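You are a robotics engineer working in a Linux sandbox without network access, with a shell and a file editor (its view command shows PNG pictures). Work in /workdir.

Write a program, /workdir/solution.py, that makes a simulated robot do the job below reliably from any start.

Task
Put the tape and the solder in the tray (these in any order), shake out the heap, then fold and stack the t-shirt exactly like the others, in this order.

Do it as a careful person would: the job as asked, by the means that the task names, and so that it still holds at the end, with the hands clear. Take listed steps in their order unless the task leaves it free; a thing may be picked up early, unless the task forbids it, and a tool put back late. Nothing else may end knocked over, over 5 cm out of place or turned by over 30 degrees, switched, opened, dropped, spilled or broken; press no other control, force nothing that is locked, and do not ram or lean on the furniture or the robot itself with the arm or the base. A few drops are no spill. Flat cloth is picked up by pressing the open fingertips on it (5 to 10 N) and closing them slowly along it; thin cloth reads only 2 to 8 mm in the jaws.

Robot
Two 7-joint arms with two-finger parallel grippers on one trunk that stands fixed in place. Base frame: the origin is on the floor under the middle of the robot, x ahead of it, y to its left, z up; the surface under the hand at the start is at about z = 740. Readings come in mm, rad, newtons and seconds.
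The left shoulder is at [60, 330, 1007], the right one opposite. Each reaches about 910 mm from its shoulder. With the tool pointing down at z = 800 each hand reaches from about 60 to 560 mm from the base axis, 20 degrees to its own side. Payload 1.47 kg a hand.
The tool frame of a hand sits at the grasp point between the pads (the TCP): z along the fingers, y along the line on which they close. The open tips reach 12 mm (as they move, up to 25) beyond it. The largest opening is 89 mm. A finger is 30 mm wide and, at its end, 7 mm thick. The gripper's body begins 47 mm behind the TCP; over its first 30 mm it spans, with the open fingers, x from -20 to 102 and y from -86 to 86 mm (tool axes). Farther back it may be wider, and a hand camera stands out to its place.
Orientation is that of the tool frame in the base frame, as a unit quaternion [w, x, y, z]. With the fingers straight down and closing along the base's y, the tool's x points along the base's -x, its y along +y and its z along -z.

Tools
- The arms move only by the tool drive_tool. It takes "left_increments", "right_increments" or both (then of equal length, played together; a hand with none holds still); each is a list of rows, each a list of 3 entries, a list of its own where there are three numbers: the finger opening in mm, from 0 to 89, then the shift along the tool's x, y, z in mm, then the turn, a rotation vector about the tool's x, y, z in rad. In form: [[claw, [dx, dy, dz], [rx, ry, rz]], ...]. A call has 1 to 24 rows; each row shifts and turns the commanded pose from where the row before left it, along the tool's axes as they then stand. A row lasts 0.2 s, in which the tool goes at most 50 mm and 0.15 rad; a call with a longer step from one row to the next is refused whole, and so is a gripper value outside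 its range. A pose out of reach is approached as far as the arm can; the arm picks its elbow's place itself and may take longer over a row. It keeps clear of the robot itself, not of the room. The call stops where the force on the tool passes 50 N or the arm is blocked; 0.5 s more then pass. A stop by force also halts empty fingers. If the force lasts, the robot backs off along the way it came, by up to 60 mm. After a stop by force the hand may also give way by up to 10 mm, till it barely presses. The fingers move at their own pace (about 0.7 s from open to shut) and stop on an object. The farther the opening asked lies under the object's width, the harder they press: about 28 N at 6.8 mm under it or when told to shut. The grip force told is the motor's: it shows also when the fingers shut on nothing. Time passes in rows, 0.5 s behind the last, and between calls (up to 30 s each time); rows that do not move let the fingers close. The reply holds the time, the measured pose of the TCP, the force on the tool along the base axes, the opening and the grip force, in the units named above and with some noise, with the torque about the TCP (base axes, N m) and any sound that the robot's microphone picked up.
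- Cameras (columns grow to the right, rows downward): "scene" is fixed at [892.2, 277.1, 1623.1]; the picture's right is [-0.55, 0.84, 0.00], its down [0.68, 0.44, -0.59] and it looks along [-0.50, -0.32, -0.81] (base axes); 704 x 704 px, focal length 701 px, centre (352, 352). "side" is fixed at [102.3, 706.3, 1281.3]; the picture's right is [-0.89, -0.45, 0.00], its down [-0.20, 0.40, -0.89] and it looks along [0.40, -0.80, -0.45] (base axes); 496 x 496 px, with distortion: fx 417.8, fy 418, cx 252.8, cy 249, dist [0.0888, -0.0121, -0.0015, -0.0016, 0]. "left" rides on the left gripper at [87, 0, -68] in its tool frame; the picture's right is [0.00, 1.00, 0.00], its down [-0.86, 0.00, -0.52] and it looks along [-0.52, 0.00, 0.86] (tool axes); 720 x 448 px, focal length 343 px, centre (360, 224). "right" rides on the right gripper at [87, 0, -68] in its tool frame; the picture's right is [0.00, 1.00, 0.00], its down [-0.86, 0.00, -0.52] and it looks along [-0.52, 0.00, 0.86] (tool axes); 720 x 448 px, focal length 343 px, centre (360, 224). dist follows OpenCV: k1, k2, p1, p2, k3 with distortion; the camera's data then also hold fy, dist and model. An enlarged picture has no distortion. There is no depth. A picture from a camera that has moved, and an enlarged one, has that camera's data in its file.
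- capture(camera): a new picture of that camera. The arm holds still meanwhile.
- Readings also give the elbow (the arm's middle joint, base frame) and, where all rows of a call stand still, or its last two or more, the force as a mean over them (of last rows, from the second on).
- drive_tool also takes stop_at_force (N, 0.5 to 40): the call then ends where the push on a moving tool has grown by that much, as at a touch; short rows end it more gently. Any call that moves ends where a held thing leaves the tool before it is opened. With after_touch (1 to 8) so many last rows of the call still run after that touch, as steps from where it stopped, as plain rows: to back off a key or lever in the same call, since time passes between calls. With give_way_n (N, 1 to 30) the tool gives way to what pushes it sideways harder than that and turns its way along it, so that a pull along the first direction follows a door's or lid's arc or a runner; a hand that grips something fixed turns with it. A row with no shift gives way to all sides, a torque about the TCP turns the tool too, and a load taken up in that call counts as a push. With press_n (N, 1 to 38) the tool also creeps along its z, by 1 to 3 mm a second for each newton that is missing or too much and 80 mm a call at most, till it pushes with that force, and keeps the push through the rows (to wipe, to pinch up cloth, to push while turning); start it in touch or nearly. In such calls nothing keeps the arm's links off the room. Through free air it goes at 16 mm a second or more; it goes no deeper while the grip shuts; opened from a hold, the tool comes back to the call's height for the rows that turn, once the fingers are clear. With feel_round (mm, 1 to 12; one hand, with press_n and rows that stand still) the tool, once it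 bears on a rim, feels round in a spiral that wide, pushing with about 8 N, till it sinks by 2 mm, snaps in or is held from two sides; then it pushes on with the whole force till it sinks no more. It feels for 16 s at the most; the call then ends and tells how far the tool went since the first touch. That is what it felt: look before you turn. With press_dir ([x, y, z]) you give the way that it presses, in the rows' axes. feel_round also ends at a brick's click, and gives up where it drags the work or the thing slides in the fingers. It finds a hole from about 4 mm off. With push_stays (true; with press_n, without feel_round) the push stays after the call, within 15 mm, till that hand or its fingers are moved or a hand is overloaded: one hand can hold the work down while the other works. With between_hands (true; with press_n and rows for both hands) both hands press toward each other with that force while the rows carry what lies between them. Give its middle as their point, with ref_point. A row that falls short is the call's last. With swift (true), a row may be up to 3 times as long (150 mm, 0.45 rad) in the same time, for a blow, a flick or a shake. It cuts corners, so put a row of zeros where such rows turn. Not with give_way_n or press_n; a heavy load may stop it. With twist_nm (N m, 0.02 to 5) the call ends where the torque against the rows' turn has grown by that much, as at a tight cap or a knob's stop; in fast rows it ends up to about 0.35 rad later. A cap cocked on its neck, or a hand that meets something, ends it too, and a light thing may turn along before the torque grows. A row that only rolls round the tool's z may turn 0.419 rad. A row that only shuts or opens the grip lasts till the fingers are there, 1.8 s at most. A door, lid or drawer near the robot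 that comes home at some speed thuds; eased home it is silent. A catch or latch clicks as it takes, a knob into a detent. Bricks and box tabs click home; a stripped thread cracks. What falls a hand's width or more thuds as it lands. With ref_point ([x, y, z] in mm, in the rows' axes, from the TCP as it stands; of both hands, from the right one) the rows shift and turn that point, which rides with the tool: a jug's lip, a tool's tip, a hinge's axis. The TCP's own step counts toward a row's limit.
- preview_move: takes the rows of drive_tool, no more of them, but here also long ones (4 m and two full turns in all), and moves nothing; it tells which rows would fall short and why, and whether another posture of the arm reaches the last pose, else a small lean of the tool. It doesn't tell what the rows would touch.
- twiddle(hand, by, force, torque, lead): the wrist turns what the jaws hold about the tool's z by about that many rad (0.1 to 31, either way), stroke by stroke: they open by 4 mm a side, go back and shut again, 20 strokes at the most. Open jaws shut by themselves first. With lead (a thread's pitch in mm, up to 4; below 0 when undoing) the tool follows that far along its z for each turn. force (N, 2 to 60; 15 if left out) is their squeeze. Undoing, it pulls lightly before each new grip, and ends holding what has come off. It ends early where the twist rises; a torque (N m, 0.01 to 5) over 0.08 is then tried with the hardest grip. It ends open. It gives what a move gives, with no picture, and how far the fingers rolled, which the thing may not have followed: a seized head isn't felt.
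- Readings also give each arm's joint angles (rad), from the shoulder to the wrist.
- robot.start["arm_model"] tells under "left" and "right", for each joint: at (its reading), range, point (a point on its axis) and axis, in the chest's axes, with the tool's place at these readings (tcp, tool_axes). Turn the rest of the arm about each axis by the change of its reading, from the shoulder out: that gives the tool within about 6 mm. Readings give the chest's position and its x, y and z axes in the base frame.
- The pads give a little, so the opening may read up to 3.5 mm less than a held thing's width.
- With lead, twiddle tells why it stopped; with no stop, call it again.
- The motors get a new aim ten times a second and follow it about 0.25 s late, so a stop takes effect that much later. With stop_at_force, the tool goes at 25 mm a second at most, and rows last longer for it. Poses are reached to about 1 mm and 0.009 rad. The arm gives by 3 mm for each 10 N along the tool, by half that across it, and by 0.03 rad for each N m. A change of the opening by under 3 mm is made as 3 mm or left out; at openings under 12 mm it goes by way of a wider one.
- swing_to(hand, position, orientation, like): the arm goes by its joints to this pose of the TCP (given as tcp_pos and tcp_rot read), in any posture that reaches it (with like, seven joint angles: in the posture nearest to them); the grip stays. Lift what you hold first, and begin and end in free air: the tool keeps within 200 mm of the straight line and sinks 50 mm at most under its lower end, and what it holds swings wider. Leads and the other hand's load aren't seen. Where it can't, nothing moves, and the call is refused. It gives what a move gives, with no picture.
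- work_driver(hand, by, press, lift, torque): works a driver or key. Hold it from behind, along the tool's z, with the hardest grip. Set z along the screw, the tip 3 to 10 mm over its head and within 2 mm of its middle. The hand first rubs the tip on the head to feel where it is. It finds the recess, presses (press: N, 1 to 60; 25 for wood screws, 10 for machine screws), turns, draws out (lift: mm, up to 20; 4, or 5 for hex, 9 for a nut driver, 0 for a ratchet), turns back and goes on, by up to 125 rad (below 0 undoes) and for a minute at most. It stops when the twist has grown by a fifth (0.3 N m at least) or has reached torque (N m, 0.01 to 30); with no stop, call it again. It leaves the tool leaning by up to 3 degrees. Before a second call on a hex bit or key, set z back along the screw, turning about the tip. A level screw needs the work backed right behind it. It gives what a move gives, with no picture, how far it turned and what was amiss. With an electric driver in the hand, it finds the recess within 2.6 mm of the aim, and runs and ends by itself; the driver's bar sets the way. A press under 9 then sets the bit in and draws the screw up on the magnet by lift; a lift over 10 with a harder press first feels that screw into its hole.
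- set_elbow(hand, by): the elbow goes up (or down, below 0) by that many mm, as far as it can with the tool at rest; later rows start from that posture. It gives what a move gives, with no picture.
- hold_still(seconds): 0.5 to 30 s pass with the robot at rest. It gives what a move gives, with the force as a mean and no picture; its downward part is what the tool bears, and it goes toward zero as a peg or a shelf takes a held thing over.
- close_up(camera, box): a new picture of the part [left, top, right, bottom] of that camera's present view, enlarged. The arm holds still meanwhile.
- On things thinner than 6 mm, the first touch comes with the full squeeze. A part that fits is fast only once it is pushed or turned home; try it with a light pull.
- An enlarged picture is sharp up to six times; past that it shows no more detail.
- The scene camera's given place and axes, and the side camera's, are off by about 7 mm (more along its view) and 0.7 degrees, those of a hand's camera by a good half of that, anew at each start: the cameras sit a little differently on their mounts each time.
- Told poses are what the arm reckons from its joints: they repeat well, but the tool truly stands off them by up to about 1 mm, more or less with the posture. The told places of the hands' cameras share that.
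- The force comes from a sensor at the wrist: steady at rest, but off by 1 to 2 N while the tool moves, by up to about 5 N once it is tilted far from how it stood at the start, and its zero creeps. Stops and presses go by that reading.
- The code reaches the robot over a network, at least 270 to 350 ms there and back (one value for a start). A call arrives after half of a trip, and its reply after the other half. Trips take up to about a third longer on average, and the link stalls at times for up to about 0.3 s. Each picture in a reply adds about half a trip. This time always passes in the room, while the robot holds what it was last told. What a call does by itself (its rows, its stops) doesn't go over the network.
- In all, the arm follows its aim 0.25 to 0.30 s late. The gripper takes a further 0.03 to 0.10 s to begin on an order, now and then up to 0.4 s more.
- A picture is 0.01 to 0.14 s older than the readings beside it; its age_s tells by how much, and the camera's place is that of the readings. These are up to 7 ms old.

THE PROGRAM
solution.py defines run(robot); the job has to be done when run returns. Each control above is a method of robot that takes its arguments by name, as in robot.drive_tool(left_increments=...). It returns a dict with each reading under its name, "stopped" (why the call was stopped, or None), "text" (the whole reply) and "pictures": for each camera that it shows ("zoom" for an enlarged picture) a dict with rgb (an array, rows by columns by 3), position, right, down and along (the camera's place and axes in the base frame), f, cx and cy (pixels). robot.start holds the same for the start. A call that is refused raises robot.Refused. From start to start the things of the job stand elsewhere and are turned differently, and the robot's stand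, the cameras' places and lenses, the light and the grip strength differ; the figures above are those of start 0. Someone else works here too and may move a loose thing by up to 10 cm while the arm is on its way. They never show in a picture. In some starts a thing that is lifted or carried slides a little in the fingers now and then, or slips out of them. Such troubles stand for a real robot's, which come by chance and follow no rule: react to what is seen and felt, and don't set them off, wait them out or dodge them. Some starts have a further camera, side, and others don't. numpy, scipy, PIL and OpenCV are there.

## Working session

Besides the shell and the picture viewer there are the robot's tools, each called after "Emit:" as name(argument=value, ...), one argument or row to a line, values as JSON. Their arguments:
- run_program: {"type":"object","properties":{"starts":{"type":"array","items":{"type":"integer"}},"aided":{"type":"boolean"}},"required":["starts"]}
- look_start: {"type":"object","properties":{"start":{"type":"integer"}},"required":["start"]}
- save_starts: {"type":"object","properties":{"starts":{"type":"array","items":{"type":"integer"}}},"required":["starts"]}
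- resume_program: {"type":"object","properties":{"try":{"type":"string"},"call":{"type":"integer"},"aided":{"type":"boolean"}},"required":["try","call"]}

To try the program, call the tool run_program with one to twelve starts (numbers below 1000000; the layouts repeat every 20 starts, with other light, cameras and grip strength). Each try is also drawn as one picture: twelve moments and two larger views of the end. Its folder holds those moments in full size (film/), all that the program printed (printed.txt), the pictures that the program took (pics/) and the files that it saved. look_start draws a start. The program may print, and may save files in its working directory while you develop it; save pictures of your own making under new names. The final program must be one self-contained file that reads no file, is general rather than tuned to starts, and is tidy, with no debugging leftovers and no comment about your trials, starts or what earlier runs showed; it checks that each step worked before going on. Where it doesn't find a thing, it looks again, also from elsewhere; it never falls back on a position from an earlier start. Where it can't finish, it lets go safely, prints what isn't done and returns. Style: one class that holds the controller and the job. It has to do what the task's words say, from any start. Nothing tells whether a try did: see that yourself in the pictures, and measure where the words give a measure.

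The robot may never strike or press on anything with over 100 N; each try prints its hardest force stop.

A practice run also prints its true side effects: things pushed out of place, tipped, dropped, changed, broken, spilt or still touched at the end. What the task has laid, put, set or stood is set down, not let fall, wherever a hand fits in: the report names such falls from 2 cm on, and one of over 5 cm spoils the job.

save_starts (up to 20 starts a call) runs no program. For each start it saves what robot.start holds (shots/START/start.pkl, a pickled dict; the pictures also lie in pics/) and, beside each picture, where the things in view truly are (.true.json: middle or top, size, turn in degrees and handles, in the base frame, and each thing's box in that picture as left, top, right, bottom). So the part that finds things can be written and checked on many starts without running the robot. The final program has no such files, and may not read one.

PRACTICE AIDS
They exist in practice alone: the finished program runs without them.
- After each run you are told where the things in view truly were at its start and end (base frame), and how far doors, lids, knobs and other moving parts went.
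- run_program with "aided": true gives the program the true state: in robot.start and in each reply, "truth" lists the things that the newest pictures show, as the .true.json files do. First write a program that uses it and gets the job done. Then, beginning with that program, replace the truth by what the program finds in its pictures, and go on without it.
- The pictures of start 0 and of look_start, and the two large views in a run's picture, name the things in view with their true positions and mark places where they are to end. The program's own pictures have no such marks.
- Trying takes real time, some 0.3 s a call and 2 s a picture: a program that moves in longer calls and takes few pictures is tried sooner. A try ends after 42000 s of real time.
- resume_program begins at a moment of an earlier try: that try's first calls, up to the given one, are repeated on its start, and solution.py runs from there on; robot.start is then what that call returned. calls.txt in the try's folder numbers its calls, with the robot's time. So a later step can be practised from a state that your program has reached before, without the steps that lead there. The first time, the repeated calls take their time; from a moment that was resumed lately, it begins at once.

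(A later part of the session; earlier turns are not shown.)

```bash
cd /workdir; ls; ls runs; cat dev/job.py
```

```text
dev
pics
runs
shots
solution.py
start0
view
002_start7
003_start7
004_start7
005_start0
005_start2
005_start6
005_start7
006_start0
006_start2
006_start6
006_start7
007_start0
007_start2
007_start3
007_start4
007_start5
007_start6
007_start7
007_start8
008_start7
009_start6
010_start0
011_start0
011_start3
011_start4
011_start6
012_start0
012_start3
012_start6
012_start9
"""Stow the tape and the solder, shake out the t-shirt, fold it and stack it on its pile."""
import cv2
import numpy as np
from scipy import ndimage, optimize
from scipy.spatial.transform import Rotation

HANDS = ("left", "right")
SIDE = {"left": 1, "right": -1}
SHOULDER = {"left": np.array([60.0, 330.0, 1007.0]), "right": np.array([60.0, -330.0, 1007.0])}
TABLE = 740.0
NEAR_EDGE = 280.0

# Pictures are resampled onto a plan of the table, indexed [x, y].
CELL = 2.0
ORIGIN = np.array([200.0, -940.0])
PLAN = np.stack(np.meshgrid(np.arange(ORIGIN[0], 1080, CELL), np.arange(ORIGIN[1], 400, CELL), indexing="ij"), -1)

# Diameter and height of the small things, and their place along the tray.
SMALL = {"tape": (54.0, 19.0, -24.0), "solder": (40.0, 25.0, 32.0)}
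MIDLINE = -40.0
TRAY_HEIGHT = 26.0
TRAY_PARKED = np.array([935.0, 295.0])

# One half of the t-shirt's pattern: across from its middle, up from its hem.
PATTERN = {"hem": (205, 0), "armpit": (205, 418), "underarm": (320, 367), "cuff": (373, 480),
           "shoulder": (205, 558), "neck": (78, 618), "nape": (35, 592)}


class Trouble(Exception):
    """A step did not go as planned."""


def unit(degrees):
    return np.array([np.cos(np.radians(degrees)), np.sin(np.radians(degrees))])


def heading(vector):
    return np.degrees(np.arctan2(vector[1], vector[0]))


def wrap(angle, period=360):
    return (angle + period / 2) % period - period / 2


def norm(vector):
    return np.linalg.norm(vector, axis=-1)


def at(xy, z):
    return np.array([xy[0], xy[1], z], float)


def turned(points, degrees):
    c, s = unit(degrees)
    return np.asarray(points, float) @ np.array([[c, s], [-s, c]])


def tool(azimuth, tilt=0.0):
    """Tool axes with the camera on the side of the azimuth, the fingers leaning that way from straight down."""
    return Rotation.from_euler("ZY", [azimuth, -tilt], degrees=True).as_matrix() @ np.diag([1.0, -1.0, -1.0])


def tip_length(opening):
    """How far the fingertips reach beyond the TCP."""
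    return 25.6 - 0.00265 * (opening - 19) ** 2


class Job:
    def __init__(self, robot):
        self.robot = robot
        self.now = robot.start
        self.claw = {hand: 89.0 for hand in HANDS}
        self.wood = {}
        self.pile = None
        self.tray_home = None

    # ---------------------------------------------------------------- moving

    def pos(self, hand):
        return np.array(self.now[hand + "_tcp_pos"], float)

    def axes(self, hand):
        w, x, y, z = self.now[hand + "_tcp_rot"]
        return Rotation.from_quat([x, y, z, w]).as_matrix()

    def width(self, hand):
        return self.now[hand + "_width"]

    def call(self, control, **arguments):
        try:
            reply = getattr(self.robot, control)(**arguments)
        except self.robot.Refused as refusal:
            raise Trouble(f"{control} was refused: {refusal}")
        if "clock" in reply and "left_tcp_pos" in reply:
            self.now = reply
        return reply

    @staticmethod
    def stretch(hand, point, axes):
        """Distance from the shoulder to the wrist that a pose needs."""
        arm = np.asarray(point) - 247 * axes[:, 2] - SHOULDER[hand]
        along = arm @ axes[:, 2]
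        return np.hypot(along, norm(arm - along * axes[:, 2]) - 76)

    @staticmethod
    def bearing(hand, point):
        return heading(np.asarray(point)[:2] - SHOULDER[hand][:2])

    def easy(self, hand, point, least=0):
        """The most upright orientation in which the hand reaches a point with ease."""
        azimuth = self.bearing(hand, point)
        options = [tool(azimuth, tilt) for tilt in range(least, 120, 2)]
        return min(options, key=lambda axes: max(self.stretch(hand, point, axes), 610))

    def go(self, *legs, step=48.0, **options):
        """Drive through legs of {hand: (position, axes, opening)}; None keeps what is, a leg may set its own step."""
        hands = [hand for hand in HANDS if any(hand in leg for leg in legs)]
        last = {hand: (self.pos(hand), self.axes(hand), self.claw[hand]) for hand in hands}
        way = []
        for leg in legs:
            goal = {hand: tuple(old if new is None else new for old, new in zip(last[hand], leg.get(hand, [None] * 3)))
                    for hand in hands}
            shift = {hand: np.asarray(goal[hand][0], float) - last[hand][0] for hand in hands}
            turn = {hand: Rotation.from_matrix(last[hand][1].T @ goal[hand][1]).as_rotvec() for hand in hands}
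            most = 0.42 if options.get("swift") else 0.14
            count = int(np.ceil(max([1] + [max(norm(shift[hand]) / leg.get("step", step), norm(turn[hand]) / most)
                                           for hand in hands])))
            for part in np.arange(1, count + 1) / count:
                way.append({hand: (last[hand][0] + shift[hand] * part,
                                   last[hand][1] @ Rotation.from_rotvec(turn[hand] * part).as_matrix(), goal[hand][2])
                            for hand in hands})
            last = {hand: (np.asarray(goal[hand][0], float),) + goal[hand][1:] for hand in hands}
        for first in range(0, len(way), 24):
            if not self.drive(way[first:first + 24], options):
                return False
        return True

    def drive(self, way, options):
        """Play up to 24 poses in one call; False if it ended at the touch that was asked for."""
        limits = (149.0, 0.44) if options.get("swift") else (49.9, 0.149)
        rows = {}
        for hand in way[0]:
            point, axes = self.pos(hand), self.axes(hand)
            rows[hand + "_increments"] = []
            for pose in way:
                steps = [axes.T @ (pose[hand][0] - point), Rotation.from_matrix(axes.T @ pose[hand][1]).as_rotvec()]
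                shift, turn = (move * min(1, limit / (norm(move) + 1e-9)) for move, limit in zip(steps, limits))
                point, axes = point + axes @ shift, axes @ Rotation.from_rotvec(turn).as_matrix()
                rows[hand + "_increments"].append([float(pose[hand][2]), shift.tolist(), turn.tolist()])
        reply = self.call("drive_tool", **rows, **options)
        stopped = reply["stopped"]
        if not stopped:
            self.claw.update({hand: pose[2] for hand, pose in way[-1].items()})
            for hand, pose in way[-1].items():
                if norm(self.pos(hand) - pose[0]) > 25:
                    raise Trouble(f"the {hand} hand fell short")
            return True
        if "stop_at_force" in options and "left the tool" not in stopped:
            return False
        raise Trouble(stopped)

    def move(self, hand, point=None, axes=None, opening=None, **options):
        return self.go({hand: (point, axes, opening)}, **options)

    def swing(self, hand, point, azimuth, tilt):
        """Go by the joints to a pose in free air, ending with the elbow up and no joint wound up."""
        x, y, z, w = Rotation.from_matrix(tool(azimuth, tilt)).as_quat()
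        like = [-SIDE[hand] * np.radians(self.bearing(hand, point)), 0.0, 0.0, 1.8, 0.0, 1.3, 0.0]
        self.call("swing_to", hand=hand, position=[float(v) for v in point], orientation=[w, x, y, z], like=like)

    # ---------------------------------------------------------------- seeing

    def picture(self, camera):
        return self.sorted_colours(self.call("capture", camera=camera)["pictures"][camera], camera)

    def sorted_colours(self, picture, camera):
        """Add to a picture which pixels show what, judging their colour against that of the table."""
        light = np.log(cv2.GaussianBlur(picture["rgb"].astype(np.float32), (0, 0), 0.8) + 6)
        colour = np.stack([light[..., 0] - light[..., 1], light[..., 2] - light[..., 1], light[..., 1]], -1)
        wood = (colour[..., 0] > 0.02) & (colour[..., 0] < 0.48) & (colour[..., 1] < -0.2) & (colour[..., 2] > 4)
        if wood.mean() > 0.1 or camera not in self.wood:
            self.wood[camera] = np.median(colour[wood], 0)
        red, blue, bright = np.moveaxis(colour - self.wood[camera], -1, 0)
        return dict(picture, bright=bright,
                    cloth=(red > 0.27) & (blue > 0.13),
                    table=(abs(red) < 0.27) & (abs(blue) < 0.16) & (bright > -1.3),
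                    tape=(red < -0.3) & (blue > 0.65) & (bright > -1.3),
                    tray=(red < -0.5) & (blue < 0.3),
                    solder=(abs(red + 0.17) < 0.14) & (blue > 0.15) & (blue < 0.6) & (bright > -0.3),
                    letters=(red < 0.2) & (blue > 0.16) & (bright > -0.25))

    @staticmethod
    def plan(picture, layer, z):
        """One layer of a picture, laid onto the plan at the height z."""
        ray = np.dstack([PLAN, np.full(PLAN.shape[:2], z)]) - np.array(picture["position"])
        depth = np.maximum(ray @ np.array(picture["along"]), 1e-3)
        column, row = (np.clip(picture["f"] * (ray @ np.array(picture[axis])) / depth + picture[centre] - 0.5, -9, 9999)
                       for axis, centre in (("right", "cx"), ("down", "cy")))
        return cv2.remap(picture[layer].astype(np.float32), column.astype(np.float32), row.astype(np.float32),
                         cv2.INTER_LINEAR)

    @staticmethod
    def blobs(mask, most):
        """The connected parts of a mask, the largest first."""
        _, labels, stats, _ = cv2.connectedComponentsWithStats(mask.astype(np.uint8))
        return [labels == label for label in 1 + np.argsort(-stats[1:, cv2.CC_STAT_AREA])[:most]]

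    @staticmethod
    def outline(mask):
        contour = max(cv2.findContours(mask.astype(np.uint8), cv2.RETR_EXTERNAL, cv2.CHAIN_APPROX_NONE)[0], key=len)
        return ORIGIN + contour[:, 0, ::-1] * CELL

    def spot_small(self, picture, name):
        """Where the tape or the solder stands in a picture, or None."""
        diameter, height, _ = SMALL[name]
        z = TABLE + height * (0.6 if name == "tape" else 1)
        ground = self.plan(picture, "table", z) + self.plan(picture, "tray", z)
        for blob in self.blobs(self.plan(picture, name, z) > 0.5, 12):
            if not 0.25 < blob.sum() * CELL ** 2 / diameter ** 2 < 1.6:
                continue
            if name == "tape":
                centre, radius = cv2.minEnclosingCircle(self.outline(blob).astype(np.float32))
            else:
                depth = ndimage.distance_transform_edt(ndimage.binary_fill_holes(blob)) * CELL
                centre, radius = PLAN[depth > depth.max() - 2].mean(0), depth.max()
            around = abs(norm(PLAN - centre) - diameter / 2 - 12) < 5
            if 0.7 < 2 * radius / diameter < 1.4 and ground[around].mean() > 0.5 and centre[0] > NEAR_EDGE:
                return np.array(centre)
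        return None

    def spot_tray(self, picture):
        """The tray's middle and the heading of its long side (to the left) in a picture, or None."""
        for blob in self.blobs(self.plan(picture, "tray", TABLE + TRAY_HEIGHT - 2) > 0.5, 1):
            centre, size, angle = cv2.minAreaRect(self.outline(blob).astype(np.float32))
            if 108 < min(size) and max(size) < 160:
                return np.array(centre), 90 + wrap(angle, 90)
        return None

    def search(self, hand, spot, what, places):
        """Look from the present pose, then from the given places, until the spotter finds its thing."""
        for place in [None] + list(places):
            if place is not None:
                self.go({hand: (at(self.pos(hand), max(self.pos(hand)[2], 980)), None, None)},
                        {hand: (place, tool(self.bearing(hand, place), 25), 89)})
            found = spot(self.picture(hand))
            if found is not None:
                return found
        raise Trouble(f"the {what} was not found")

    # ---------------------------------------------------------------- tape, solder and tray

    def find_tray(self):
        """Find the tray with the left hand's camera, which ends up right above it."""
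        places = ([750, 290, 1080], [420, 120, 1080], [480, -100, 1080])
        centre, _ = self.search("left", self.spot_tray, "tray", places)
        azimuth = self.bearing("left", centre)
        point = at(centre - unit(azimuth) * 60, 960)
        self.move("left", point, self.easy("left", point, 30), 89)
        return self.search("left", self.spot_tray, "tray", places)

    def stow(self, name):
        """Bring the tape or the solder into the tray, until it is seen there."""
        diameter, height, offset = SMALL[name]
        places = ([420, -450, 1100], [420, 0, 1100], [680, -250, 1100], [330, -250, 1100])
        for _ in range(6):
            self.move("right", [400, -200, 1120], tool(10, 25), 89)
            thing = self.search("right", lambda picture: self.spot_small(picture, name), name, places)
            tray, along = self.search("right", self.spot_tray, "tray", places[1:] + places[:1])
            if np.all(abs(turned(thing - tray, -along)) < np.array([66, 61]) - diameter / 2):
                return
            try:
                self.carry(name, thing, tray, along)
            except Trouble as trouble:
                print(f"{name}: {trouble}")
            self.move("right", at(self.pos("right"), 960), opening=min(89, self.width("right") + 10))
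        raise Trouble(f"the {name} is not in the tray")

    def carry(self, name, thing, tray, along):
        diameter, height, offset = SMALL[name]
        axes = tool(along)
        eye = unit(along) * 45
        self.move("right", at(tray - eye, 930), axes, 89)
        tray, along = self.spot_tray(self.picture("right")) or (tray, along)
        for _ in range(4):
            self.go({"right": (at(thing - eye, 930), axes, 89)}, {"right": (at(thing, 830), axes, 89)})
            seen = self.spot_small(self.picture("right"), name)
            if seen is None:
                raise Trouble("it is no longer there")
            thing, moved = seen, norm(seen - thing)
            if moved < 15:
                break
        low = TABLE + tip_length(diameter) + 3
        self.move("right", at(thing, TABLE + height + 28), axes, diameter + 24)
        if not self.move("right", at(thing, low), step=10, stop_at_force=6):
            raise Trouble("the fingers met something")
        self.move("right", opening=diameter - 8)
        if self.width("right") < diameter - 6:
            raise Trouble("the grip is empty")
        goal = tray + unit(along) * offset + unit(along - 90) * (8 if name == "solder" else 0)
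        over = low + TRAY_HEIGHT + 8
        self.go({"right": (at(thing, over), None, None)}, {"right": (at(goal, over), tool(along), None)})
        self.move("right", at(goal, low + 2), step=10, stop_at_force=3)
< truncated lines 341-413 >
...corner, cell, size):
        """How many plies (0 to 2) of a shape lie over each cell of a raster."""
        half = np.array(list(PATTERN.values()), float)
        ring = np.vstack([half, half[::-1] * [-1, 1], half[:1]])
        beyond = (ring - [0, 350]) @ unit(shape[3]) - shape[4]
        plies = np.zeros(size, np.uint8)
        for side in (beyond, -beyond):
            part = []
            for k in range(len(ring) - 1):
                if side[k] > 0:
                    part.append(ring[k])
                if side[k] * side[k + 1] < 0:
                    part.append(ring[k] + (ring[k + 1] - ring[k]) * side[k] / (side[k] - side[k + 1]))
            if part:
                pixels = np.round((self.placed(part, shape) - corner)[:, ::-1] / cell * 16).astype(np.int32)
                plies += cv2.fillPoly(np.zeros(size, np.uint8), [pixels], 1, shift=4)
        return plies

    def fit_shape(self, mask):
        """The pattern, creased once at the most, that best matches a mask, and how well (0 to 1)."""
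        coarse = mask[::3, ::3]
        cell = 3 * CELL
        seen = (PLAN[::3, ::3, 0] > NEAR_EDGE) | coarse

        def rings(image):
            centre = np.array(ndimage.center_of_mass(image))
            polar = cv2.warpPolar(image.astype(np.float32), (28, 72), tuple(centre[::-1]), 560 / cell,
                                  cv2.INTER_LINEAR + cv2.WARP_FILL_OUTLIERS)
            return centre * cell, polar * np.sqrt(np.arange(28) + 0.5)

        def misfit(shape):
            model = (self.layers(shape, ORIGIN, cell, coarse.shape) > 0) & seen
            return 1 - (model & coarse).sum() / (model | coarse).sum()

        middle, target = rings(coarse)
        guesses = []
        for crease in [(0, 600)] + [(angle, far) for angle in np.arange(0.1, 360, 10) for far in range(10, 330, 28)]:
            centre, polar = rings(self.layers(np.array([0, 0, 0, *crease]), np.full(2, -600), cell, (200, 200)) > 0)
            match = np.fft.irfft((np.fft.rfft(polar, axis=0) * np.fft.rfft(target, axis=0).conj()).sum(1))
            angle = 5 * np.argmax(match)
            place = ORIGIN + middle - turned(centre - 600, angle)
            guesses.append(((polar ** 2).sum() - 2 * match.max(), np.array([*place, angle, *crease])))
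        flat = guesses[0][1]
        guesses = [flat] + [shape for _, shape in sorted(guesses, key=lambda guess: guess[0])[:12]]
        fits = [optimize.minimize(misfit, shape, method="Nelder-Mead", options={
            "initial_simplex": shape + np.vstack([np.zeros(5), np.diag([15, 15, 4, 6, 20])]), "maxfev": 220})
            for shape in guesses]
        best = min(fits[1:], key=lambda fit: fit.fun)
        best = fits[0] if fits[0].fun < best.fun + 0.015 else best
        return best.x, 1 - best.fun

    def tip_near(self, mask, point, outward, radius=70):
        """The corner of a mask near a point that juts out most in a direction, and the heading into the cloth."""
        edge = self.outline(mask)
        edge = edge[norm(edge - point) < max(radius, norm(edge - point).min() + 20)]
        tip = edge[np.argmax(edge @ unit(outward))]
        cloth = PLAN[mask]
        return tip, heading(cloth[norm(cloth - tip) < 45].mean(0) - tip)

    def corner(self, mask, shape, name, side):
        """A corner of the pattern as it really lies: its tip, the heading into it, and its distance from the fit."""
        spot = np.array(PATTERN[name]) * [side, 1]
        inward = np.array({"hem": (-1, 1), "cuff": (-1.3, -0.5), "shoulder": (-0.4, -1)}[name]) * [side, 1]
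        point, inner = self.placed([spot, spot + inward * 50], shape)
        tip, into = self.tip_near(mask, point, heading(point - inner))
        return tip, into, norm(tip - point)

    def survey(self):
        """Raise both empty hands over the table and see how the shirt lies."""
        self.go({"left": ([440, 130, 1290], tool(-10, 38), 0), "right": ([440, -230, 1290], tool(0, 38), 0)},
                step=90, swift=True)
        return self.shirt_mask([self.picture(hand) for hand in HANDS])

    def find_pile(self):
        """Measure the pile with the right hand's camera: middle, heading of the collar, length and width."""
        for place in ([430, -620, 1200], [520, -600, 1280], [380, -520, 1280]):
            self.move("right", place, tool(-20, 32), 0)
            picture = self.picture("right")
            mask = self.plan(picture, "cloth", TABLE + 36) > 0.5
            for blob in self.blobs(ndimage.binary_opening(mask, iterations=3), 3):
                centre, size, angle = cv2.minAreaRect(self.outline(blob).astype(np.float32))
                if 260 < min(size) < 350 and 340 < max(size) < 440 and blob.sum() * CELL ** 2 > 0.8 * np.prod(size):
                    self.pile = (np.array(centre), wrap(angle, 90), np.array([max(size), min(size)]))
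                    return
        raise Trouble("the pile was not found")

    # ---------------------------------------------------------------- handling cloth

    def pinch_lean(self, hand, point, along):
        """Azimuth and tilt that reach a point on the table with the fingers closing most nearly across a heading."""
        bearing = self.bearing(hand, point)
        least = 30 if SIDE[hand] * point[1] < -60 and point[0] < 520 else 0
        options = [(azimuth, tilt) for azimuth in bearing + np.arange(-90, 91, 5) for tilt in range(least, 55, 5)
                   if self.stretch(hand, at(point, TABLE + 26), tool(azimuth, tilt)) < 632
                   and (not least or abs(azimuth - bearing) < 45)]
        if not options:
            raise Trouble(f"the {hand} hand cannot reach the cloth")
        return min(options, key=lambda lean: abs(wrap(lean[0] - along, 180)) + lean[1] + 0.1 * abs(lean[0] - bearing))

    @staticmethod
    def touching(point, azimuth, tilt, opening, lift=0.0):
        """The pose in which the fingertips stand on a point of the table, or some way above it."""
        length, (cosine, sine) = tip_length(opening), unit(tilt)
        back = length * sine - 10 * min(1, tilt / 15)
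        return at(point - unit(azimuth) * back, TABLE + lift + length * cosine + 15 * sine), tool(azimuth, tilt), opening

    def pinch(self, grips, opening=50, lift=0.0):
        """Pinch up the cloth at {hand: (point, heading of the fingers' broad side)}."""
        leans = {hand: self.pinch_lean(hand, *grip) for hand, grip in grips.items()}

        def leg(width, above):
            return {hand: self.touching(grips[hand][0], *leans[hand], width, lift + above) for hand in grips}

        self.go(dict(leg(opening, 110), step=90), dict(leg(opening, 12), step=40), leg(opening, 0),
                leg(opening / 2, 0), leg(0, 0), swift=True)
        self.check_hold(*grips)

    def check_hold(self, *hands):
        for hand in hands:
            if self.width(hand) < 1:
                raise Trouble(f"the {hand} hand holds no cloth")

    def let_go(self, *hands):
        self.go({hand: (None, None, 40) for hand in hands},
                {hand: (self.pos(hand) + [0, 0, 40] - self.axes(hand)[:, 2] * 50, None, 60) for hand in hands})

    def both(self, left, right, least=0, **extra):
        return dict(left=(left, self.easy("left", left, least), None),
                    right=(right, self.easy("right", right, least), None), **extra)

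    @staticmethod
    def shakes(points, count):
        """Legs that jerk the hands down from their points and up again."""
        return [dict({hand: (np.asarray(point) - [0, 0, drop], None, None) for hand, point in points.items()}, step=140)
                for drop in (110, 0) * count]

    def tauten(self, most):
        """Draw the hands apart until the cloth between them is taut; gives their distance."""
        left, right = self.pos("left"), self.pos("right")
        apart = (left - right) / norm(left - right) * most / 2
        self.go({"left": (left + apart, None, None), "right": (right - apart, None, None)}, step=6, stop_at_force=2.5)
        self.check_hold(*HANDS)
        return norm(self.pos("left") - self.pos("right"))

    def between(self, start, end, count, least=0):
        """Legs that take both hands from one pair of points to another."""
        start, end = np.array(start, float), np.array(end, float)
        return [self.both(*(start + (end - start) * part), least) for part in np.arange(1, count + 1) / count]

    # ---------------------------------------------------------------- shaking out

    def shake_loose(self, mask):
        """Hang the shirt by a jutting corner, take the lowest corner too, shake it and lay it down between them."""
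        edge = self.outline(mask)
        middle = PLAN[mask].mean(0)
        edge = edge[(norm(edge - SHOULDER["right"][:2]) < 810) & (edge[:, 0] > NEAR_EDGE + 5) & (edge[:, 1] < 365)]
        far = edge[np.argmax(norm(edge - middle))]
        tip, into = self.tip_near(mask, far, heading(far - middle), 10)
        self.move("left", [420, 400, 1150], tool(0, 30), 60, step=90, swift=True)
        self.pinch({"right": (tip + unit(into) * 20, into)}, 60)
        start, top, low = self.pos("right") + [0, 0, 150], np.array([480, 0, 1580]), np.array([480, -440, 940])
        side = np.array([450, 170, 1530])
        rise = [start + (top - start) * part for part in (0, 0.33, 0.66, 1)]
        fall = [side + (low - side) * part for part in (0, 0.33, 0.66, 1)]
        self.go(*({"right": (point, self.easy("right", point), None), "step": 80} for point in rise),
                *self.shakes({"right": top}, 3), swift=True)
        self.check_hold("right")
        self.go(*({"right": (point, self.easy("right", point, 20), None), "step": 55} for point in fall),
                {"left": ([480, 170, 1120], tool(-25, 32), 60), "step": 90}, swift=True)
        mask, _ = self.shirt_mask([self.picture("left")])
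        edge = self.outline(mask)
        tip, into = self.tip_near(mask, edge[np.argmax(edge[:, 1])], 90, 10)
        length = norm(tip - low[:2]) + low[2] - TABLE
        self.pinch({"left": (tip + unit(into) * 20, into)}, 60)
        half = np.array([0, np.clip(length - 170, 300, 640) / 2, 0])
        middle = np.array([480, -110, 1230])
        self.go(*self.between([self.pos(hand) for hand in HANDS], [middle + half, middle - half], 2), step=80, swift=True)
        half[1] = self.tauten(260) / 2 - 8
        near, far = np.array([330, -110, 1190]), np.array([760, -110, TABLE + 38])
        self.go(self.both(middle + half, middle - half), *self.shakes({"left": middle + half, "right": middle - half}, 2),
                self.both(near + half, near - half),
                *self.between([near + half, near - half], [far + half, far - half], 3), step=60, swift=True)
        self.let_go(*HANDS)

    def free_corner(self, mask, shape, name, side):
        """The grip on a corner that lies in the open with no other part of the shirt at it, or None."""
        tip, into, off = self.corner(mask, shape, name, side)
        spot = np.array(PATTERN[name]) * [side, 1]
        half = np.array(list(PATTERN.values()), float)
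        others = np.vstack([half, half * [-1, 1]])
        others = others[norm(others - spot) > 200]
        if off > 75 or tip[0] < NEAR_EDGE or norm(self.placed(others, shape) - tip).min() < 60:
            return None
        return tip + unit(into) * 20, into

    def spread_by_side(self, hem, cuff):
        """Lift the shirt by a corner of the hem and the cuff on the same side, and lay it across the table."""
        hem_hand, cuff_hand = HANDS if hem[0][1] > cuff[0][1] else HANDS[::-1]
        side = SIDE[hem_hand]
        self.pinch({hem_hand: hem, cuff_hand: cuff})

        def pair(x, z, gap, lead, rise):
            span = np.sqrt(gap ** 2 - lead ** 2 - rise ** 2)
            points = {hem_hand: np.array([x, side * 130, z]),
                      cuff_hand: np.array([x + lead, side * (130 - span), z + rise])}
            return [points[hand] for hand in HANDS]

        self.go(*self.between([self.pos(hand) for hand in HANDS], pair(470, 1380, 480, 0, 90), 3), step=80, swift=True)
        gap = self.tauten(140) - 20
        top, near, far = pair(470, 1380, gap, 0, 90), pair(290, 1330, gap, 0, 90), pair(745, TABLE + 38, gap, 60, 0)
        self.go(self.both(*top), *self.shakes(dict(zip(HANDS, top)), 2), self.both(*near), *self.between(near, far, 4),
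                step=60, swift=True)
        self.let_go(*HANDS)

    def spread_by_hem(self, grips):
        """Lift the shirt by both corners of its hem and draw it out flat, away from the robot."""
        self.pinch(grips, 40)
        left, right = (self.pos(hand) for hand in HANDS)
        start, angle = (left + right) / 2, wrap(heading(left - right) - 90)
        radius = min(norm(left - right) / 2, 160)

        def pair(middle, turn=0.0):
            return [middle + at(unit(90 + turn) * radius * SIDE[hand], 0) for hand in HANDS]

        top = np.array([470, MIDLINE, 1430])
        self.go({hand: (self.pos(hand) + [0, 0, 70], None, None) for hand in HANDS},
                *(self.both(*pair(start + (top - start) * part, angle * rest), least)
                  for part, rest, least in ((0.2, 0.7, 30), (0.35, 0.35, 30), (0.55, 0, 20), (1, 0, 0))), step=70, swift=True)
        radius = self.tauten(90) / 2 - 3
        near, far = np.array([235, MIDLINE, 1400]), np.array([860, MIDLINE, TABLE + 38])
        arc = [near + (far - near) * part + [25, 0, 25] * np.array(np.sin(np.pi * part)) for part in np.arange(1, 7) / 6]
        self.go(self.both(*pair(top)), *self.shakes(dict(zip(HANDS, pair(top))), 2), self.both(*pair(near)), step=50,
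                swift=True)
        self.go(*(self.both(*pair(point)) for point in arc))
        self.check_hold(*HANDS)
        self.let_go(*HANDS)

    def next_hold(self, mask, shape, face_up):
        """Take the next step toward a flat shirt; False if no pair of corners lends itself to that."""
        hems = {side: self.free_corner(mask, shape, "hem", side) for side in (1, -1)}
        cuffs = {side: self.free_corner(mask, shape, "cuff", side) for side in (1, -1)}
        if all(hems.values()) and abs(norm(hems[1][0] - hems[-1][0]) - 380) < 45 and mask.sum() * CELL ** 2 > 220000:
            middle = (hems[1][0] + hems[-1][0]) / 2
            upward = heading(PLAN[mask].mean(0) - middle)
            on_left = 1 if wrap(heading(hems[1][0] - middle) - upward) < 0 else -1
            on_left *= -1 if face_up else 1
            grips = {"left": hems[on_left], "right": hems[-on_left]}
            if all(norm(grip[0] - SHOULDER[hand][:2]) < 860 for hand, grip in grips.items()):
                self.spread_by_hem(grips)
                return True
        for side in sorted((1, -1), key=lambda side: -norm(np.diff(self.placed([[205 * side, 0], [373 * side, 480]], shape), axis=0))[0]):
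            if hems[side] and cuffs[side]:
                self.spread_by_side(hems[side], cuffs[side])
                return True
        return False
```

```bash
cd /workdir; cat dev/devjob.py; cat solution.py; cat dev/mock.py; cat dev/show.py; cat /tmp/m/t.py
```

```text
import sys,time,pickle,builtins,os
sys.path.insert(0,'/workdir/dev')
import job
from job import *
import show
def log(*a):
    with open('log.txt','a') as f: builtins.print(*a,file=f)
def say(*a): builtins.print(*a); log('##',*a)
job.print=say
def I(v): return np.round(np.asarray(v,float)).astype(int).tolist()
class Dev(Job):
    def __init__(s,robot,load=None):
        super().__init__(robot); s.t0=s.t=time.time(); s.n=0; s.k=0; s.truth=robot.start.get('truth')
        if load:
            s.__dict__.update(pickle.load(open(f'/workdir/runs/{load}/state.pkl','rb'))); s.save()
            for h in HANDS: s.claw[h]=0 if s.width(h)<12 else s.width(h)
    def save(s): pickle.dump({k:getattr(s,k) for k in ('pile','tray_home','wood')},open('state.pkl','wb'))
    def call(s,control,**a):
        r=super().call(control,**a); t=time.time(); s.n+=1; s.truth=r.get('truth') or s.truth
        who=[f.function for f in __import__('inspect').stack()[1:7] if f.function not in('drive','go','move','call','<genexpr>','<listcomp>')][:2]
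        if 'left_tcp_pos' in r:
            hands=[h for h in HANDS if h+'_increments' in a or a.get('hand')==h] or HANDS
            extra=[l[:230] for l in r['text'].split('\n') if not l.startswith(('clock','left_','right_','chest','stopped')) and 'allow a turn' not in l]
            log(s.n,'/'.join(who[::-1]),len(a.get(hands[0]+'_increments',[])),'r%.0f(+%.0f) c%.1f'%(t-s.t0,t-s.t,r['clock']),(r['stopped'] or '')[:80],' | '.join('%s%s w%.1f F%s q%s'%(h[0],I(s.pos(h)),s.width(h),I(r[h+'_wrist_force']),np.round(r[h+'_joint angles'],1).tolist()) for h in hands).replace(', ',','),extra or '')
        else:
            log(s.n,control,a,'+%.0f'%(t-s.t))
            for x in r.get('truth') or []:
                if x['name']=='red t-shirt' and x['neck']!=getattr(s,'neck',0): s.neck=x['neck']; log('    ',{k:(I(v) if isinstance(v,list) else v) for k,v in x.items() if k in('own_corners','neck','lies_open','top_z')})
        s.t=t; return r
    def thing(s,name): return [t for t in s.truth or [] if t['name']==name and 'centre' in t]
    def shirt_mask(s,pics):
        m,L=super().shirt_mask(pics); s.mask=m; s.im=show.rgbplan(s,pics); s.k+=1; s.shape=None; s.pts=[]; s.draw(); log('   mask',s.k,'area',m.sum()*4,'letters',L); return m,L
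    def draw(s):
        if hasattr(s,'im'): cv2.imwrite('see%02d.png'%s.k,show.draw(s,s.im,s.mask,s.shape,s.pts))
    def fit_shape(s,m):
        sh,q=super().fit_shape(m); s.shape=sh; s.draw(); log('   fit',I(sh),round(q,3)); return sh,q
    def pinch(s,grips,*a,**k):
        if hasattr(s,'im'): s.pts+=[g[0] for g in grips.values()]; s.draw()
        log('   pinch',{h:(I(g[0]),I(g[1]),I(s.pinch_lean(h,*g))) for h,g in grips.items()},a,k); return super().pinch(grips,*a,**k)
    def tauten(s,*a,**k):
        g=super().tauten(*a,**k); log('   taut',g); return g
import sys; sys.path.insert(0,'/workdir/dev')
from devjob import *
def run(robot):
    j=Dev(robot)
    try:
        j.swing('left',[480,300,1080],0,25); j.swing('right',[450,-200,1100],20,25)
        j.stow('tape'); j.stow('solder')
        j.find_pile(); say('pile',j.pile,[(t['centre'],t['yaw']) for t in j.thing('folded red t-shirt')])
        j.tray_home=j.find_tray(); say('tray',j.tray_home,[(t['centre'],t['yaw']) for t in j.thing('tray')]); j.save()
        j.slide_tray(TRAY_PARKED,90)
        j.survey()
        for h,p,a in(('left',[1,1,1],0),):
            for x,z in ((470,1400),(300,1400),(240,1400),(400,1200),(600,1050),(860,950),(470,1400),(240,1400),(600,1050)):
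                j.go(j.both([x,140,z],[x,-200,z]),step=60,swift=True)
        j.slide_tray(*j.tray_home)
    except Trouble as t: say('TROUBLE',t)
"""offline stand-in: integrates rows, checks reach, renders a given plan picture"""
import sys; sys.path.insert(0,'/workdir/dev')
from devjob import *
class Mock:
    class Refused(Exception): pass
    def __init__(s,scenes=()):
        s.P={'left':np.array([440,130,1290.]),'right':np.array([440,-230,1290.])}; s.R={h:tool(0,30) for h in HANDS}; s.w={h:60 for h in HANDS}; s.clock=0
        s.scenes=list(scenes); s.start=s.read(); s.worst=0
    def read(s,stop=None):
        r={'clock':s.clock,'stopped':stop,'text':''}
        for h in HANDS:
            x,y,z,w=Rotation.from_matrix(s.R[h]).as_quat()
            r.update({h+'_tcp_pos':s.P[h].tolist(),h+'_tcp_rot':[w,x,y,z],h+'_width':max(s.w[h],5),h+'_wrist_force':[0,0,0],h+'_joint angles':[0]*7,h+'_finger_force':0})
        return r
    def drive_tool(s,swift=False,stop_at_force=None,**a):
        n=0
        for h in HANDS:
            rows=a.get(h+'_increments') or []; assert len(rows)<=24
            if stop_at_force and len(a)>1: rows=rows[:len(rows)//2]
            bad=[]
            for c,d,r in rows:
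                assert 0<=c<=89 and norm(d)<=(150 if swift else 50) and norm(r)<=(.45 if swift else .15)
                s.P[h]=s.P[h]+s.R[h]@d; s.R[h]=s.R[h]@Rotation.from_rotvec(r).as_matrix(); s.w[h]=c
                if Job.stretch(h,s.P[h],s.R[h])>640: bad.append((I(s.P[h]),I(Job.stretch(h,s.P[h],s.R[h]))))
            if bad: say('REACH',h,bad)
            n=max(n,len(rows))
        s.clock+=.85+.2*n
        return s.read('force changed' if stop_at_force and len(a)>1 else None)
    def hold_still(s,seconds): s.clock+=seconds; return s.read()
    def swing_to(s,hand,position,orientation,like):
        w,x,y,z=orientation; s.P[hand]=np.array(position); s.R[hand]=Rotation.from_quat([x,y,z,w]).as_matrix(); return s.read()
    def capture(s,camera):
        R=s.R[camera]; p=dict(position=s.P[camera]+R@[87,0,-68],right=R@[0,1,0],down=R@[-.857,0,-.515],along=R@[-.515,0,.857],f=343,cx=360,cy=224)
        u,v=np.meshgrid(np.arange(720)+.5,np.arange(448)+.5); d=p['along']+p['right']*((u-360)/343)[...,None]+p['down']*((v-224)/343)[...,None]
        Q=(p['position']+d*((744-p['position'][2])/d[...,2])[...,None])[...,:2]; ij=((Q-ORIGIN)/CELL).astype(np.float32)
        im=np.zeros(PLAN.shape[:2]+(3,),np.uint8); im[PLAN[...,0]>280]=(165,135,95); im[s.scene]=(150,55,55)
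        p['rgb']=cv2.remap(im,ij[...,1],ij[...,0],cv2.INTER_LINEAR); s.clock+=.4
        return {'pictures':{camera:p},'stopped':None,'text':''}
    def show(s,j,shape): s.scene=j.layers(np.array(shape,float),ORIGIN,CELL,PLAN.shape[:2])>0
import sys,glob,time
sys.path.insert(0,'/workdir/dev')
from geo import load
from mont import mont
import job as J
from job import *
class Fake:
    start={}
def rgbplan(j,pics,z=744):
    acc=0;W=0
    for p in pics:
        eye=np.array(p['position']); w=1/(1+(norm(PLAN-eye[:2])/(eye[2]-TABLE))**2)**8
        q=dict(p,ok=cv2.erode((p['cloth']|p['table']|p['tray']|p['letters']|p['tape']).astype(np.uint8),np.ones((1,1)))+1e-4)
        w=w*j.plan(q,'ok',z)**3; acc=acc+j.plan(p,'rgb',z)*w[...,None]; W=W+w
    return (acc/(W[...,None]+1e-30)).astype(np.uint8)[...,::-1].copy()
def px(P): return np.round((np.asarray(P)-ORIGIN)/CELL).astype(np.int32)[...,::-1]
def draw(j,im,mask=None,shape=None,pts=()):
    im=im.copy()
    if mask is not None: im[mask&~ndimage.binary_erosion(mask)]=(255,255,255)
    if shape is not None:
        half=np.array(list(PATTERN.values()),float); ring=np.vstack([half,half[::-1]*[-1,1],half[:1]])
        d=np.vstack([np.linspace(a,b,30) for a,b in zip(ring,ring[1:])])
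        cv2.polylines(im,[np.ascontiguousarray(px(j.placed(d,shape)))],True,(255,255,0),1)
    for p in pts: cv2.circle(im,tuple(int(v) for v in px(p[:2])),4,(0,255,0),1)
    return np.ascontiguousarray(im[::-1,::-1])
if __name__=='__main__':
    ims=[];labs=[]
    for d in sys.argv[2:]:
        j=Job(Fake()); j.pile=(np.array([530,-700.]),0,np.array([420,350.]))
        pics=[j.sorted_colours(load(sorted(glob.glob(f'{d}/pics/*_{c}.png'))[-1]),c) for c in HANDS]
        t=time.time(); m,L=j.shirt_mask(pics); s,q=j.fit_shape(m)
        print(d,np.round(s),round(q,3),L,m.sum()*4,round(time.time()-t,1))
        ims.append(draw(j,rgbplan(j,pics),m,s)[40:,:540]); labs.append(d.split('/')[-1]+' %.2f'%q)
    cv2.imwrite(sys.argv[1],mont(ims,3,None,labs))
import sys; sys.path.insert(0,'/workdir/dev')
from mock import *
r=Mock(); j=Dev(r)
r.scene=(norm(PLAN-[640,-230])<120)
m,_=j.survey(); r.scene=(abs(PLAN[...,0]-480)<40)&(PLAN[...,1]<170)&(PLAN[...,1]>-300); j.shake_loose(m)
for sh,up in (([720,-130,129,236,62],0),([720,-100,41,318,75],0),([540,-220,180-7,0,600],0),([540,-220,173,0,600],1),([540,200,7,0,600],0),([540,200,7,0,600],1)):
    r.show(j,sh); m,_=j.survey(); s,q=j.fit_shape(m); c=r.clock; say(sh,j.next_hold(m,s,up),r.clock-c)
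```

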